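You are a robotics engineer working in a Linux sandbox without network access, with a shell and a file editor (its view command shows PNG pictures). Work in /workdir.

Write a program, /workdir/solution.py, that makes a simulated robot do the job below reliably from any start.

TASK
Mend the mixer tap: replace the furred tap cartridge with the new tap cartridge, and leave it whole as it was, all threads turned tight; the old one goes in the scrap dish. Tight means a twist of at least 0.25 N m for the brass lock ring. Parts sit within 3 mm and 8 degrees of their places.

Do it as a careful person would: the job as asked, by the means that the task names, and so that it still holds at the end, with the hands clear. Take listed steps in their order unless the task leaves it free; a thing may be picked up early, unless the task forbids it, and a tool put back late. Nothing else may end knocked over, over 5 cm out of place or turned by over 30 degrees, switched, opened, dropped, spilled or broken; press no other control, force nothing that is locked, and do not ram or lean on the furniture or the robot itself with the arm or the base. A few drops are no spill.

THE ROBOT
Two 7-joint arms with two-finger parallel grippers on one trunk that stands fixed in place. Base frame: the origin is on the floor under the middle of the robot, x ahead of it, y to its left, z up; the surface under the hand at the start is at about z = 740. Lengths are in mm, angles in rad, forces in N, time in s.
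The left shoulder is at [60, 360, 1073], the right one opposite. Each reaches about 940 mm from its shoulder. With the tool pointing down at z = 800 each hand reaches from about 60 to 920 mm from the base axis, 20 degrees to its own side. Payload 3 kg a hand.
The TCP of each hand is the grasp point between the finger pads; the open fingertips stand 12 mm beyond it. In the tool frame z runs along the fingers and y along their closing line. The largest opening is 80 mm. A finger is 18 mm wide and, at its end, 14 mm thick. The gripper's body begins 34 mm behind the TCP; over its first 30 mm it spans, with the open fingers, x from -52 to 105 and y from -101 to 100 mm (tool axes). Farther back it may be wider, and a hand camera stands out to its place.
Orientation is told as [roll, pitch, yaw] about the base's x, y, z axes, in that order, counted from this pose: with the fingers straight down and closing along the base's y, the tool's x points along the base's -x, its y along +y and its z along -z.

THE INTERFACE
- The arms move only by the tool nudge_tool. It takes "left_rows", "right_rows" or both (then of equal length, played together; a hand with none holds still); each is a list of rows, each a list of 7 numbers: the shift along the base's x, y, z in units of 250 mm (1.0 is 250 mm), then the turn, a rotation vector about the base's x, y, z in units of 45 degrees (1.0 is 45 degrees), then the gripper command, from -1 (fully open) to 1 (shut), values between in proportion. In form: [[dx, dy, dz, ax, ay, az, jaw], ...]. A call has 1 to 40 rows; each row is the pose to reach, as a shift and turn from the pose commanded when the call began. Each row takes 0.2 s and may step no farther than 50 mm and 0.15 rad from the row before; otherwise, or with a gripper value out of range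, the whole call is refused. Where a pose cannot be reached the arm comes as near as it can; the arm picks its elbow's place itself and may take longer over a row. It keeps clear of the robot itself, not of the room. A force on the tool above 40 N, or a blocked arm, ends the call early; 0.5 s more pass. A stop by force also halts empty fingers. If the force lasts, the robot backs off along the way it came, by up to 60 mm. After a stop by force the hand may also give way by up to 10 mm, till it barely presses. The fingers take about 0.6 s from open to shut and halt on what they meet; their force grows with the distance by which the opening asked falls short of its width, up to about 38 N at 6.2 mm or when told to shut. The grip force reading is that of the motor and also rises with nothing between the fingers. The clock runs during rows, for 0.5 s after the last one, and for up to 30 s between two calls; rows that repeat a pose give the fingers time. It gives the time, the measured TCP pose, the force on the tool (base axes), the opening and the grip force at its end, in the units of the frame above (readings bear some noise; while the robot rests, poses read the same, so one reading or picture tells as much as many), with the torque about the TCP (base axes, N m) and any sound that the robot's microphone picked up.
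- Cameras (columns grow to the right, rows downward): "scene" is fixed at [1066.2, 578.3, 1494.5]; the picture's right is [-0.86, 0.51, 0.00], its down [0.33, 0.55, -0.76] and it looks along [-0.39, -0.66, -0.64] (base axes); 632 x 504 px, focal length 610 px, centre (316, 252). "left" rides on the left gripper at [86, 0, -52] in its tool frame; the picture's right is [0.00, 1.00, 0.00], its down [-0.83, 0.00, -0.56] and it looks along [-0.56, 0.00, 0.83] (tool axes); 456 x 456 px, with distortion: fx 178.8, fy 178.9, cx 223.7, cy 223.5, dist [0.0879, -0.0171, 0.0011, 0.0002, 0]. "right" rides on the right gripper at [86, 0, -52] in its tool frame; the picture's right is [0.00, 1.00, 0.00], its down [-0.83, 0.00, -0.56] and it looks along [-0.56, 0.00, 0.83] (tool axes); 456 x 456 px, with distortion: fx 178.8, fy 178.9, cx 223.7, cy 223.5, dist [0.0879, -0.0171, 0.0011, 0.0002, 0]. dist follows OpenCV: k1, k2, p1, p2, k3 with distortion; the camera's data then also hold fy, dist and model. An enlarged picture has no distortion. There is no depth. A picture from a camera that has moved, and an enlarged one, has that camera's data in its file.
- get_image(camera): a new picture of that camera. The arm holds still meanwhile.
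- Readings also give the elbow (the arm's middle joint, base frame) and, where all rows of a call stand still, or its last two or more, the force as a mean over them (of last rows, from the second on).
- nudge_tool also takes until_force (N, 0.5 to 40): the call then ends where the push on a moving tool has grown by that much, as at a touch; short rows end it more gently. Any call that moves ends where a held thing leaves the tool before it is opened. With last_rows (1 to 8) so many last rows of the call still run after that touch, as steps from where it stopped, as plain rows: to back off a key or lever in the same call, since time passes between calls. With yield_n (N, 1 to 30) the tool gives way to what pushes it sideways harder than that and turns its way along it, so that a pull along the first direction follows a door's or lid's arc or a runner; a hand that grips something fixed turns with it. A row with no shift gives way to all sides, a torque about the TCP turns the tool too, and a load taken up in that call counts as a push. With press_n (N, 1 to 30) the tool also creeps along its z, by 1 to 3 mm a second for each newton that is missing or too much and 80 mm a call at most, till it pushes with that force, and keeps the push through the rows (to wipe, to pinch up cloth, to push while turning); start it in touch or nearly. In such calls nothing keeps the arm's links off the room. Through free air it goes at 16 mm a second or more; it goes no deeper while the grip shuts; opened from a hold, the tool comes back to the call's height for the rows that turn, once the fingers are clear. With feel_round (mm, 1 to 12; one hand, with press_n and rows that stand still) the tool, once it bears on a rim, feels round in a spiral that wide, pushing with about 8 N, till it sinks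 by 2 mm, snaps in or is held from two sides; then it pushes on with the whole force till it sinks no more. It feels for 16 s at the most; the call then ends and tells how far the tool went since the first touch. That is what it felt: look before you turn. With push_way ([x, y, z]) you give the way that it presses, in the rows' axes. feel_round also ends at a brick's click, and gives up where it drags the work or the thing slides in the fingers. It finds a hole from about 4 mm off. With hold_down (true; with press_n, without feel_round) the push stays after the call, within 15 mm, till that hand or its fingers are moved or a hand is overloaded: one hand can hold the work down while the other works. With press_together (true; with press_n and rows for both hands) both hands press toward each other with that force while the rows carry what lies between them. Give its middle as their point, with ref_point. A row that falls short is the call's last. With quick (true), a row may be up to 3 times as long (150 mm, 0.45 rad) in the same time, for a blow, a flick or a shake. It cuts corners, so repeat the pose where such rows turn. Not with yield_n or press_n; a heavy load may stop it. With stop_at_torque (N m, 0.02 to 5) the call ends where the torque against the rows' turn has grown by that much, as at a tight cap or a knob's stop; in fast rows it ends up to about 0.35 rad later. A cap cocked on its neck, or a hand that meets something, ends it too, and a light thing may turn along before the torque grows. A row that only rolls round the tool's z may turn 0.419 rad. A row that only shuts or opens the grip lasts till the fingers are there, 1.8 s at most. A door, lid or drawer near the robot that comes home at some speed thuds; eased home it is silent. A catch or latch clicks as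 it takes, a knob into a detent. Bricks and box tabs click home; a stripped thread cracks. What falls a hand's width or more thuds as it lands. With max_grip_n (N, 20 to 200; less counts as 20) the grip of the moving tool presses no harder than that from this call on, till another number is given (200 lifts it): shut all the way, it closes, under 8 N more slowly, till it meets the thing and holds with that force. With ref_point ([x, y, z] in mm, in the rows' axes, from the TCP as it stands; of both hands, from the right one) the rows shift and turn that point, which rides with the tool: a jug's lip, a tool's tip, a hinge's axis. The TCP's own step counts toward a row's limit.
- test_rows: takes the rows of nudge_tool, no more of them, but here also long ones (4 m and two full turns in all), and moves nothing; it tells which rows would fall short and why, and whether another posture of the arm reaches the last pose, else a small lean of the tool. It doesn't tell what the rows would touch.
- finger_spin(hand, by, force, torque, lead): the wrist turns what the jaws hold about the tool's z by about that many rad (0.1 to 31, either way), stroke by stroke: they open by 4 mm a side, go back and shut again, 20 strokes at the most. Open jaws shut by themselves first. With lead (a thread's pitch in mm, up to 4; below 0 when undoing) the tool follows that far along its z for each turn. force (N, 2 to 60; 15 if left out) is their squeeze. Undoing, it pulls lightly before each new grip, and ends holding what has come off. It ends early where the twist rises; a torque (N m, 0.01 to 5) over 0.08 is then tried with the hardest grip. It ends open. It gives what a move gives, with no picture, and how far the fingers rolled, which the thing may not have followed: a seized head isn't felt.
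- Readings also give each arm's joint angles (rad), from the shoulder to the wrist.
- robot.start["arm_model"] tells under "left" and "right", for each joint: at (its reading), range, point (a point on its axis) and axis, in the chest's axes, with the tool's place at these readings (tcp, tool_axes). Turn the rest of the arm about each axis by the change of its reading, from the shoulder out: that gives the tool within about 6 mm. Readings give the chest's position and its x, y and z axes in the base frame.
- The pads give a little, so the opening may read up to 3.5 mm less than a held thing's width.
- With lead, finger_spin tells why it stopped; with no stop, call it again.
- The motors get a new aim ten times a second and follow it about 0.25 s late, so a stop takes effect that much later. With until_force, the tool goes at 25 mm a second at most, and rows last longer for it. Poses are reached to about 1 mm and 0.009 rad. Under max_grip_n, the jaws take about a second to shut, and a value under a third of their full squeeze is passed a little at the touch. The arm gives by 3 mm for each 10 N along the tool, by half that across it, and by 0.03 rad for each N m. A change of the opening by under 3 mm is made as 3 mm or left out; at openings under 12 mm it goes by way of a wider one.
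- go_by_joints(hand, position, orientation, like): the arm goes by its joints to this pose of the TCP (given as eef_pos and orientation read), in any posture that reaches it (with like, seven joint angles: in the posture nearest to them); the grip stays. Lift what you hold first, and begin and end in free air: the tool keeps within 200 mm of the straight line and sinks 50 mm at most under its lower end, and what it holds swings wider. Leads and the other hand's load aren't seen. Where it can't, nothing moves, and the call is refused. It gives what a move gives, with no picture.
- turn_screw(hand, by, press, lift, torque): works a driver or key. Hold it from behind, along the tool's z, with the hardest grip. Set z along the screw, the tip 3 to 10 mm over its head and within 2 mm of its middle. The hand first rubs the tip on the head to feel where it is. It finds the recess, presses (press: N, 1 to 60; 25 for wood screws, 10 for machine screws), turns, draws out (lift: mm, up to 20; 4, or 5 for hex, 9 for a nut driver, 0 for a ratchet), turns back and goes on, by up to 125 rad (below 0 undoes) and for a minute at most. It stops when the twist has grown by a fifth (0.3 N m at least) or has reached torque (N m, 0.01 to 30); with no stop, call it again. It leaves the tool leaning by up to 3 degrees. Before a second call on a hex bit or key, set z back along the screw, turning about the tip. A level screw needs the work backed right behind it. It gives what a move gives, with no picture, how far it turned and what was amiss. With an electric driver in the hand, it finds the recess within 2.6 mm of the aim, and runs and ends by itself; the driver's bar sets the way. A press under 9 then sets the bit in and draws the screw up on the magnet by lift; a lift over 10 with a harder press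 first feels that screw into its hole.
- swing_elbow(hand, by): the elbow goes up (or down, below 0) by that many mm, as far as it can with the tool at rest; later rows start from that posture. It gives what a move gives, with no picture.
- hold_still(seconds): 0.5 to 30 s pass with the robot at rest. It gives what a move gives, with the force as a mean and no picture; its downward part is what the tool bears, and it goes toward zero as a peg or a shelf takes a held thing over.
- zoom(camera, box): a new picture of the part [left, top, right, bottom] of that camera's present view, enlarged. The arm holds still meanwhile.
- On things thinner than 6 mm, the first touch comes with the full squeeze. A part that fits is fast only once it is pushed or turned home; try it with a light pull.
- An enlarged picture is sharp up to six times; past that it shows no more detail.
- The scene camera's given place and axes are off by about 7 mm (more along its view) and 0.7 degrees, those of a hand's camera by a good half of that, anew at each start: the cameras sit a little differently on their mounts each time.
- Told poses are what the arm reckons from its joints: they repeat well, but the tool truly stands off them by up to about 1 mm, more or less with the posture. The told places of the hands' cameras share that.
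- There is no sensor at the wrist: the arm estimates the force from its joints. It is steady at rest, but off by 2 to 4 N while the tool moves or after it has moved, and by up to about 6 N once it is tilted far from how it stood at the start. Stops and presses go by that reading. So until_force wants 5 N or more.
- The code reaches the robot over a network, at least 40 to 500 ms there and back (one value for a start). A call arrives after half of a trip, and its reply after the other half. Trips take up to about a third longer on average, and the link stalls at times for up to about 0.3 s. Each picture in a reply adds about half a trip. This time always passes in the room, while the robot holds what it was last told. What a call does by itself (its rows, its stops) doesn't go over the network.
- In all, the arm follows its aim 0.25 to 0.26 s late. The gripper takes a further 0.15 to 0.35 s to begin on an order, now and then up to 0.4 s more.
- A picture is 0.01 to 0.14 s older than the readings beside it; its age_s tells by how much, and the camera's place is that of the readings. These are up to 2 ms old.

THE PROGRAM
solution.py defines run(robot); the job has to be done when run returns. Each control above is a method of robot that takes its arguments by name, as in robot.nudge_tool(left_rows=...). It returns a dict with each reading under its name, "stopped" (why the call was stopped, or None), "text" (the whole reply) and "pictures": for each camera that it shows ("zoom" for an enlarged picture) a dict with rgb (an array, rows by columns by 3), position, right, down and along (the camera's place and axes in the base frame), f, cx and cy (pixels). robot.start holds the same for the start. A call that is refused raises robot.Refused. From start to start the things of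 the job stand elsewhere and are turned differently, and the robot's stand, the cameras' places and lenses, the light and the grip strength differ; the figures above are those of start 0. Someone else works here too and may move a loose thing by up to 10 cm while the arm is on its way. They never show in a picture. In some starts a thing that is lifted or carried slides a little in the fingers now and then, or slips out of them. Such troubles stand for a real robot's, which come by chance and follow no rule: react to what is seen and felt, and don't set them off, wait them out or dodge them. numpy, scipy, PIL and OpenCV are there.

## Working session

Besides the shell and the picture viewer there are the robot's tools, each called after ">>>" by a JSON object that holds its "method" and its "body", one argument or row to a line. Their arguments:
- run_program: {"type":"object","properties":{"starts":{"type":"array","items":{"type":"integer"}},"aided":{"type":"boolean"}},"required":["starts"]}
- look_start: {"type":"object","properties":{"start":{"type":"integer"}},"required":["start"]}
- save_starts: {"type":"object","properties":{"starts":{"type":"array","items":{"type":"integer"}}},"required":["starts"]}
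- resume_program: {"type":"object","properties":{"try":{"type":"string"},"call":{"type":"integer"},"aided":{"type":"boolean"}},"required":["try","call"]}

Start 0 reads:
time: 0.0
left_eef_pos: [547.3, 227.9, 1175.3]
left_orientation: [0.0, 0.002, 0.0]
left_ft_force: [0.0, 0.0, -0.1]
left_torque: [0.01, 0.0, -0.01]
left_gripper_width: 80.0
left_grip_force: 0.1
left_joint angles: [0.15, -0.182, 0.105, 2.004, 0.021, 1.319, 0.25]
left_elbow: [82.2, 348.0, 1398.9]
right_eef_pos: [477.2, -203.0, 1094.8]
right_orientation: [0.0, 0.0, 0.0]
right_ft_force: [0.0, 0.0, 0.0]
right_torque: [0.0, 0.0, 0.0]
right_gripper_width: 80.0
right_grip_force: 0.1
right_joint angles: [0.197, -0.328, 0.15, 2.356, 0.054, 1.112, 0.316]
right_elbow: [33.1, -352.9, 1397.9]
chest position: [0.1, 0.1, 1072.9]
chest axes: [[1.0, -0.0002, 0.0], [0.0002, 1.0, 0.0], [0.0, 0.0, 1.0]]
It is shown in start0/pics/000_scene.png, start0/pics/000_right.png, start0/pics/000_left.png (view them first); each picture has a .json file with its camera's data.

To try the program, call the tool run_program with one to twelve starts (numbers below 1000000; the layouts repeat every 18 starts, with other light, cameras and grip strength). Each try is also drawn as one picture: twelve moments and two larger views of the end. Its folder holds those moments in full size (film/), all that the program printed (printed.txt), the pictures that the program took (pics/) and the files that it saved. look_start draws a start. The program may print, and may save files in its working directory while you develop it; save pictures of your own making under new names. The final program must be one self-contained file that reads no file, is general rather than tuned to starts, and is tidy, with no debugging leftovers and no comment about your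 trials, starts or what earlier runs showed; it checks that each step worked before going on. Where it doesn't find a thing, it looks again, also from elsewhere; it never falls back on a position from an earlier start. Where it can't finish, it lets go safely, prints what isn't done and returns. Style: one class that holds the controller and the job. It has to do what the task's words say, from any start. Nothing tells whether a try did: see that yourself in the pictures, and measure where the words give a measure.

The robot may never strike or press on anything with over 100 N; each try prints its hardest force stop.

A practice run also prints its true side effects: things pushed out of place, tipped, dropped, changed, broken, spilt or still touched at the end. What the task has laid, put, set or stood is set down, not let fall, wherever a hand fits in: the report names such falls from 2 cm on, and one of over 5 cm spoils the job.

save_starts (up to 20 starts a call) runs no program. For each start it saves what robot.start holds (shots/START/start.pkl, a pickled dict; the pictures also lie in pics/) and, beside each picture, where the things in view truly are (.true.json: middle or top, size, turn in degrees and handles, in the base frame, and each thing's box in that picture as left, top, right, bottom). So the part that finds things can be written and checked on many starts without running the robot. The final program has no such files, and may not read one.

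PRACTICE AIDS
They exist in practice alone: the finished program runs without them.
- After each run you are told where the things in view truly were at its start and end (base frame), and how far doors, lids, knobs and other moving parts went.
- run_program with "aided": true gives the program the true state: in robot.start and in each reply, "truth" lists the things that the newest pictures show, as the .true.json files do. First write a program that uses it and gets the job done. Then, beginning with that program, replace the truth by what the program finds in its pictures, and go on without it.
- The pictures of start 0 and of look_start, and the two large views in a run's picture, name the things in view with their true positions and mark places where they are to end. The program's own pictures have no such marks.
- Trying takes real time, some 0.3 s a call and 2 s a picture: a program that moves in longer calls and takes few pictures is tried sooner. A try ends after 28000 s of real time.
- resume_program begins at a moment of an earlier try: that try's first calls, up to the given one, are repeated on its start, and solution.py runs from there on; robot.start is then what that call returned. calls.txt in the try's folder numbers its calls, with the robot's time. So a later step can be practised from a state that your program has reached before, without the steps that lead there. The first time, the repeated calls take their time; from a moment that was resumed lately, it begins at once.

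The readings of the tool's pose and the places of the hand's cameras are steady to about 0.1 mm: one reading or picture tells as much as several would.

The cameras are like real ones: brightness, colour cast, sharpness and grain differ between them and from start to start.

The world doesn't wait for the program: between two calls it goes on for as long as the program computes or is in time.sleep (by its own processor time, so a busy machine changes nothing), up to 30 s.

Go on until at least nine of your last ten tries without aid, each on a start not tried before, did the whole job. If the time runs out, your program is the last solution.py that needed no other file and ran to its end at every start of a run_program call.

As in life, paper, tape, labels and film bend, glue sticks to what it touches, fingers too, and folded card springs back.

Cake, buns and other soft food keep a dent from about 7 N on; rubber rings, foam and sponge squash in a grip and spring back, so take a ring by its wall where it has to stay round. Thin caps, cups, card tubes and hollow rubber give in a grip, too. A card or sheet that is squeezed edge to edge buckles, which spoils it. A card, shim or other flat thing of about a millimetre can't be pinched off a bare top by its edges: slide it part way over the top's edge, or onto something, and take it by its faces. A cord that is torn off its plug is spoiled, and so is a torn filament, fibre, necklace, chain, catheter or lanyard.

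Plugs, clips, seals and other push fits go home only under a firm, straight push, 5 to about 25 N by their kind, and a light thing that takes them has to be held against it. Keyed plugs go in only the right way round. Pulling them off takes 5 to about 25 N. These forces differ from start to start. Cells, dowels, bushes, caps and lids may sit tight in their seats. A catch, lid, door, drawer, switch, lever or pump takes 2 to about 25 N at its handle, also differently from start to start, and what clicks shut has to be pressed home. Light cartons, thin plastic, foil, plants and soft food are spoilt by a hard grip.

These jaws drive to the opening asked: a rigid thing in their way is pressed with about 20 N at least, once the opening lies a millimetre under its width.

```bash
cd /workdir; ls -laR . | head -50; cat start0/pics/*.json; nproc; free -g; python3 -c "import cv2, scipy, numpy; print(cv2.__version__, scipy.__version__, numpy.__version__)"; pip list 2>/dev/null
```

```text
.:
total 16
drwxr-xr-x  4 agent agent 4096 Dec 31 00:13 .
drwxr-xr-x 22 root  root  4096 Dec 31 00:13 ..
drwxr-xr-x  2 agent agent 4096 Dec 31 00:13 pics
drwxr-xr-x  3 agent agent 4096 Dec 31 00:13 start0

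./pics:
total 8
drwxr-xr-x 2 agent agent 4096 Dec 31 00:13 .
drwxr-xr-x 4 agent agent 4096 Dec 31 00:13 ..

./start0:
total 12
drwxr-xr-x 3 agent agent 4096 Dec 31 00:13 .
drwxr-xr-x 4 agent agent 4096 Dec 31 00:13 ..
drwxr-xr-x 2 agent agent 4096 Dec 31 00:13 pics

./start0/pics:
total 1020
drwxr-xr-x 2 agent agent   4096 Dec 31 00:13 .
drwxr-xr-x 3 agent agent   4096 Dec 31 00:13 ..
-rw-r--r-- 1 agent agent    270 Jan  1  1970 000_left.json
-rw-r--r-- 1 agent agent 286191 Jan  1  1970 000_left.png
-rw-r--r-- 1 agent agent    274 Jan  1  1970 000_right.json
-rw-r--r-- 1 agent agent 268871 Jan  1  1970 000_right.png
-rw-r--r-- 1 agent agent    193 Jan  1  1970 000_scene.json
-rw-r--r-- 1 agent agent 466291 Jan  1  1970 000_scene.png
{"position": [460.9, 228.4, 1227.4], "right": [-0.0003, 1.0, -0.0015], "down": [0.8278, 0.001, 0.561], "along": [0.561, -0.0011, -0.8278], "f": 178.8, "cx": 223.7, "cy": 223.5, "fy": 178.9, "dist": [0.0879, -0.0171, 0.0011, 0.0002, 0], "model": "radial", "age_s": 0.135}{"position": [391.4, -202.7, 1147.0], "right": [0.0006, 1.0, -0.0006], "down": [0.8272, -0.0002, 0.5619], "along": [0.5619, -0.0009, -0.8272], "f": 178.8, "cx": 223.7, "cy": 223.5, "fy": 178.9, "dist": [0.0879, -0.0171, 0.0011, 0.0002, 0], "model": "radial", "age_s": 0.135}{"position": [1066.2, 578.3, 1494.5], "right": [-0.8601, 0.51, 0.0], "down": [0.3287, 0.5544, -0.7646], "along": [-0.39, -0.6577, -0.6445], "f": 609.7, "cx": 316.0, "cy": 252.0, "age_s": 0.133}2
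               total        used        free      shared  buff/cache   available
Mem:               3           0           3           0           0           3
Swap:              0           0           0
4.12.0 1.16.1 2.3.5
```

View /workdir/start0/pics/000_scene.png

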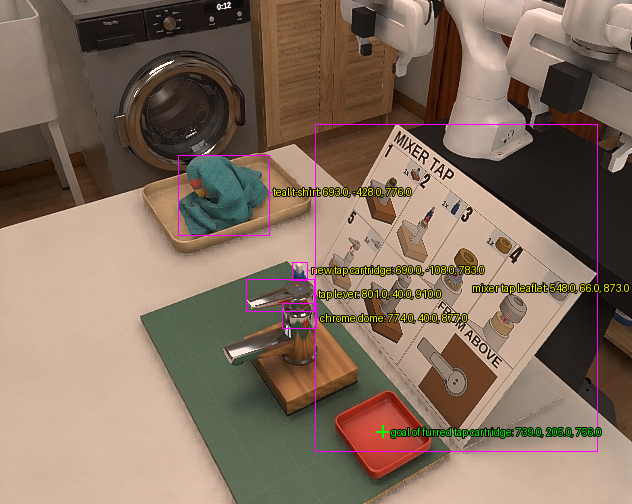

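View /workdir/start0/pics/000_right.png

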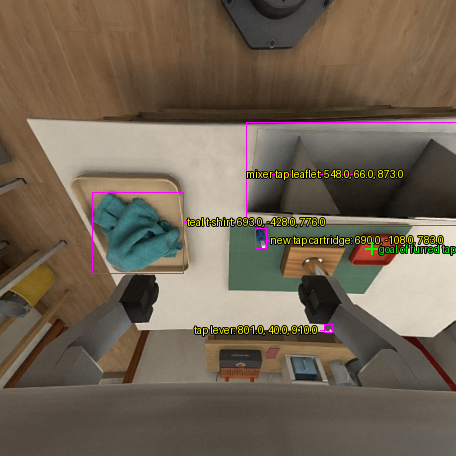

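View /workdir/start0/pics/000_left.png

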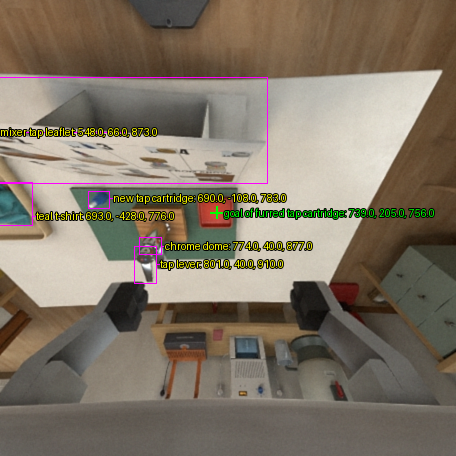

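>>> {"method": "save_starts", "body": {
  "starts": [0,1,2,3,4,5,6,7,8,9,10,11,12,13,14,15,16,17]
}}

```text
shots/0: start.pkl, pics/000_scene.true.json, pics/000_right.true.json, pics/000_left.true.json
shots/1: start.pkl, pics/000_scene.true.json, pics/000_right.true.json, pics/000_left.true.json
shots/2: start.pkl, pics/000_scene.true.json, pics/000_right.true.json, pics/000_left.true.json
shots/3: start.pkl, pics/000_scene.true.json, pics/000_right.true.json, pics/000_left.true.json
shots/4: start.pkl, pics/000_scene.true.json, pics/000_right.true.json, pics/000_left.true.json
shots/5: start.pkl, pics/000_scene.true.json, pics/000_right.true.json, pics/000_left.true.json
shots/6: start.pkl, pics/000_scene.true.json, pics/000_right.true.json, pics/000_left.true.json
shots/7: start.pkl, pics/000_scene.true.json, pics/000_right.true.json, pics/000_left.true.json
shots/8: start.pkl, pics/000_scene.true.json, pics/000_right.true.json, pics/000_left.true.json
shots/9: start.pkl, pics/000_scene.true.json, pics/000_right.true.json, pics/000_left.true.json
shots/10: start.pkl, pics/000_scene.true.json, pics/000_right.true.json, pics/000_left.true.json
shots/11: start.pkl, pics/000_scene.true.json, pics/000_right.true.json, pics/000_left.true.json
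shots/12: start.pkl, pics/000_scene.true.json, pics/000_right.true.json, pics/000_left.true.json
shots/13: start.pkl, pics/000_scene.true.json, pics/000_right.true.json, pics/000_left.true.json
shots/14: start.pkl, pics/000_scene.true.json, pics/000_right.true.json, pics/000_left.true.json
shots/15: start.pkl, pics/000_scene.true.json, pics/000_right.true.json, pics/000_left.true.json
shots/16: start.pkl, pics/000_scene.true.json, pics/000_right.true.json, pics/000_left.true.json
shots/17: start.pkl, pics/000_scene.true.json, pics/000_right.true.json, pics/000_left.true.json
```

```bash
cd /workdir; ls -R shots/0; for f in shots/0/pics/*.true.json; do echo $f; cat $f; echo; done; python3 -c "
import pickle
d=pickle.load(open('shots/0/start.pkl','rb'))
def show(d,ind=0):
    for k,v in d.items():
        if isinstance(v,dict):
            print(' '*ind+k); show(v,ind+2)
        elif hasattr(v,'shape') and v.size>20: print(' '*ind+k, v.shape, v.dtype)
        else: print(' '*ind+k, repr(v))
show(d)
"
```

```text
shots/0:
pics
start.pkl

shots/0/pics:
000_left.json
000_left.png
000_left.true.json
000_right.json
000_right.png
000_right.true.json
000_scene.json
000_scene.png
000_scene.true.json
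shots/0/pics/000_left.true.json
{"time_s": 0.0, "things": [{"name": "new tap cartridge", "centre": [690.0, -108.0, 783.0], "size": [29.0, 25.0, 62.0], "yaw": 7.0, "tilt": 0, "foot_top_z": [752.0, 814.0], "box": [88, 191, 109, 208]}, {"name": "chrome dome", "centre": [774.0, 40.0, 877.0], "size": [47.0, 47.0, 27.0], "yaw": 90.0, "tilt": 0, "foot_top_z": [863.0, 890.0], "box": [139, 237, 161, 254]}, {"name": "tap lever", "centre": [801.0, 40.0, 910.0], "size": [43.0, 96.0, 32.0], "yaw": 90.0, "tilt": 0, "foot_top_z": [894.0, 926.0], "box": [134, 246, 156, 283]}, {"name": "mixer scrap", "top": [739.0, 205.0, 756.0], "size": [94.0, 94.0], "yaw": 90.0}, {"name": "mixer tap leaflet", "centre": [548.0, 66.0, 873.0], "size": [420.0, 193.0, 265.0], "yaw": 87.0, "tilt": 0, "foot_top_z": [740.0, 1005.0], "box": [-14, 77, 267, 183]}, {"name": "teal t-shirt", "centre": [693.0, -428.0, 776.0], "corners": [[793.0, -358.0, 747.0], [744.0, -327.0, 748.0], [575.0, -476.0, 752.0], [649.0, -527.0, 746.0]], "top_z": 855.0, "own_corners": [[689.0, -349.0, 745.0], [697.0, -421.0, 745.0], [595.0, -477.0, 745.0], [770.0, -373.0, 745.0]], "lies_open": 0.21, "neck": [670.0, -512.0, 749.0], "box": [-11, 182, 32, 225]}]}
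shots/0/pics/000_right.true.json
{"time_s": 0.0, "things": [{"name": "new tap cartridge", "centre": [690.0, -108.0, 783.0], "size": [29.0, 25.0, 62.0], "yaw": 7.0, "tilt": 0, "foot_top_z": [752.0, 814.0], "box": [255, 228, 266, 248]}, {"name": "chrome dome", "centre": [774.0, 40.0, 877.0], "size": [47.0, 47.0, 27.0], "yaw": 90.0, "tilt": 0, "foot_top_z": [863.0, 890.0]}, {"name": "tap lever", "centre": [801.0, 40.0, 910.0], "size": [43.0, 96.0, 32.0], "yaw": 90.0, "tilt": 0, "foot_top_z": [894.0, 926.0], "box": [324, 324, 332, 332]}, {"name": "mixer scrap", "top": [739.0, 205.0, 756.0], "size": [94.0, 94.0], "yaw": 90.0}, {"name": "mixer tap leaflet", "centre": [548.0, 66.0, 873.0], "size": [420.0, 193.0, 265.0], "yaw": 87.0, "tilt": 0, "foot_top_z": [740.0, 1005.0], "box": [246, 122, 460, 225]}, {"name": "teal t-shirt", "centre": [693.0, -428.0, 776.0], "corners": [[793.0, -358.0, 747.0], [744.0, -327.0, 748.0], [575.0, -476.0, 752.0], [649.0, -527.0, 746.0]], "top_z": 855.0, "own_corners": [[689.0, -349.0, 745.0], [697.0, -421.0, 745.0], [595.0, -477.0, 745.0], [770.0, -373.0, 745.0]], "lies_open": 0.21, "neck": [670.0, -512.0, 749.0], "box": [92, 192, 183, 273]}]}
shots/0/pics/000_scene.true.json
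{"time_s": 0.0, "things": [{"name": "new tap cartridge", "centre": [690.0, -108.0, 783.0], "size": [29.0, 25.0, 62.0], "yaw": 7.0, "tilt": 0, "foot_top_z": [752.0, 814.0], "box": [292, 262, 307, 280]}, {"name": "chrome dome", "centre": [774.0, 40.0, 877.0], "size": [47.0, 47.0, 27.0], "yaw": 90.0, "tilt": 0, "foot_top_z": [863.0, 890.0], "box": [282, 303, 316, 328]}, {"name": "tap lever", "centre": [801.0, 40.0, 910.0], "size": [43.0, 96.0, 32.0], "yaw": 90.0, "tilt": 0, "foot_top_z": [894.0, 926.0], "box": [246, 279, 314, 311]}, {"name": "mixer scrap", "top": [739.0, 205.0, 756.0], "size": [94.0, 94.0], "yaw": 90.0}, {"name": "mixer tap leaflet", "centre": [548.0, 66.0, 873.0], "size": [420.0, 193.0, 265.0], "yaw": 87.0, "tilt": 0, "foot_top_z": [740.0, 1005.0], "box": [315, 124, 597, 451]}, {"name": "teal t-shirt", "centre": [693.0, -428.0, 776.0], "corners": [[793.0, -358.0, 747.0], [744.0, -327.0, 748.0], [575.0, -476.0, 752.0], [649.0, -527.0, 746.0]], "top_z": 855.0, "own_corners": [[689.0, -349.0, 745.0], [697.0, -421.0, 745.0], [595.0, -477.0, 745.0], [770.0, -373.0, 745.0]], "lies_open": 0.21, "neck": [670.0, -512.0, 749.0], "box": [178, 155, 269, 235]}]}
stopped None
text 'time: 0.0\nleft_eef_pos: [547.3, 227.9, 1175.3]\nleft_orientation: [0.0, 0.002, 0.0]\nleft_ft_force: [0.0, 0.0, -0.1]\nleft_torque: [0.01, 0.0, -0.01]\nleft_gripper_width: 80.0\nleft_grip_force: 0.1\nleft_joint angles: [0.15, -0.182, 0.105, 2.004, 0.021, 1.319, 0.25]\nleft_elbow: [82.2, 348.0, 1398.9]\nright_eef_pos: [477.2, -203.0, 1094.8]\nright_orientation: [0.0, 0.0, 0.0]\nright_ft_force: [0.0, 0.0, 0.0]\nright_torque: [0.0, 0.0, 0.0]\nright_gripper_width: 80.0\nright_grip_force: 0.1\nright_joint angles: [0.197, -0.328, 0.15, 2.356, 0.054, 1.112, 0.316]\nright_elbow: [33.1, -352.9, 1397.9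]\nchest position: [0.1, 0.1, 1072.9]\nchest axes: [[1.0, -0.0002, 0.0], [0.0002, 1.0, 0.0], [0.0, 0.0, 1.0]]'
time 0.0
left_eef_pos [547.3, 227.9, 1175.3]
left_orientation [0.0, 0.002, 0.0]
left_ft_force [0.0, 0.0, -0.1]
left_torque [0.01, 0.0, -0.01]
left_gripper_width 80.0
left_grip_force 0.1
left_joint angles [0.15, -0.182, 0.105, 2.004, 0.021, 1.319, 0.25]
left_elbow [82.2, 348.0, 1398.9]
right_eef_pos [477.2, -203.0, 1094.8]
right_orientation [0.0, 0.0, 0.0]
right_ft_force [0.0, 0.0, 0.0]
right_torque [0.0, 0.0, 0.0]
right_gripper_width 80.0
right_grip_force 0.1
right_joint angles [0.197, -0.328, 0.15, 2.356, 0.054, 1.112, 0.316]
right_elbow [33.1, -352.9, 1397.9]
chest position [0.1, 0.1, 1072.9]
chest axes [[1.0, -0.0002, 0.0], [0.0002, 1.0, 0.0], [0.0, 0.0, 1.0]]
pictures
  scene
    position array([1066.2,  578.3, 1494.5])
    right array([-0.8601,  0.51  ,  0.    ])
    down array([ 0.3287,  0.5544, -0.7646])
    along array([-0.39  , -0.6577, -0.6445])
    f 609.7
    cx 316.0
    cy 252.0
    age_s 0.133
    rgb (504, 632, 3) uint8
  right
    position array([ 391.4, -202.7, 1147. ])
    right array([ 6.e-04,  1.e+00, -6.e-04])
    down array([ 8.272e-01, -2.000e-04,  5.619e-01])
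    along array([ 0.5619, -0.0009, -0.8272])
    f 178.8
    cx 223.7
    cy 223.5
    fy 178.9
    dist array([ 0.0879, -0.0171,  0.0011,  0.0002,  0.    ])
    model 'radial'
    age_s 0.135
    rgb (456, 456, 3) uint8
  left
    position array([ 460.9,  228.4, 1227.4])
    right array([-3.0e-04,  1.0e+00, -1.5e-03])
    down array([0.8278, 0.001 , 0.561 ])
    along array([ 0.561 , -0.0011, -0.8278])
    f 178.8
    cx 223.7
    cy 223.5
    fy 178.9
    dist array([ 0.0879, -0.0171,  0.0011,  0.0002,  0.    ])
    model 'radial'
    age_s 0.135
    rgb (456, 456, 3) uint8
arm_model
  left
    at [0.14975, -0.18134, 0.10507, 2.00399, 0.02042, 1.31877, 0.24888]
    range [[-2.86234, 2.86234], [-1.72788, 1.72788], [-2.86234, 2.86234], [0.10472, 3.03687], [-2.86234, 2.86234], [-0.57596, 3.12414], [-3.64774, 2.07694]]
    point [[60.0, 360.0, 0.0], [60.0, 360.0, 0.0], [3.7, 368.5, 310.8], [82.2, 347.9, 325.6], [462.2, 249.9, 309.4], [462.2, 249.9, 309.4], [547.4, 228.3, 202.3]]
    axis [[0.0, 0.0, -1.0], [0.1492, 0.9888, 0.0], [0.1783, -0.0269, -0.9836], [0.2504, 0.968, 0.0189], [-0.9385, 0.2379, 0.2502], [0.2455, 0.9694, -0.0008], [0.001, 0.0006, 1.0]]
    slides [False, False, False, False, False, False, False]
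    tcp [547.3, 228.2, 102.3]
    tool_axes [[-1.0, -0.0009, 0.001], [-0.0009, 1.0, -0.0006], [-0.001, -0.0006, -1.0]]
  right
    at [0.1974, -0.32882, 0.1501, 2.35619, 0.05411, 1.11143, 0.31573]
    range [[-2.86234, 2.86234], [-1.72788, 1.72788], [-2.86234, 2.86234], [0.10472, 3.03687], [-2.86234, 2.86234], [-0.57596, 3.12414], [-3.64774, 2.07694]]
    point [[60.0, -360.0, 0.0], [60.0, -360.0, 0.0], [-40.0, -380.0, 299.1], [33.2, -352.8, 325.4], [393.8, -230.3, 228.9], [393.8, -230.3, 228.9], [477.4, -203.0, 121.9]]
    axis [[0.0, 0.0, 1.0], [-0.196, 0.9806, 0.0], [-0.3166, -0.0633, 0.9465], [-0.3327, 0.9418, -0.0483], [0.852, 0.2782, -0.4435], [-0.3104, 0.9506, 0.0001], [-0.0002, 0.0001, -1.0]]
    slides [False, False, False, False, False, False, False]
    tcp [477.4, -203.0, 21.9]
    tool_axes [[-1.0, 0.0001, 0.0002], [0.0001, 1.0, 0.0001], [-0.0002, 0.0001, -1.0]]
```

```bash
cd /workdir; mkdir -p tmp; python3 -c "
from PIL import Image
for part in range(3):
    W=Image.new('RGB',(632*3,504*2))
    for j in range(6):
        i=part*6+j
        W.paste(Image.open(f'shots/{i}/pics/000_scene.png'),(632*(j%3),504*(j//3)))
    W.save(f'tmp/scenes{part}.png')
"
```

```text
(no output)
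```

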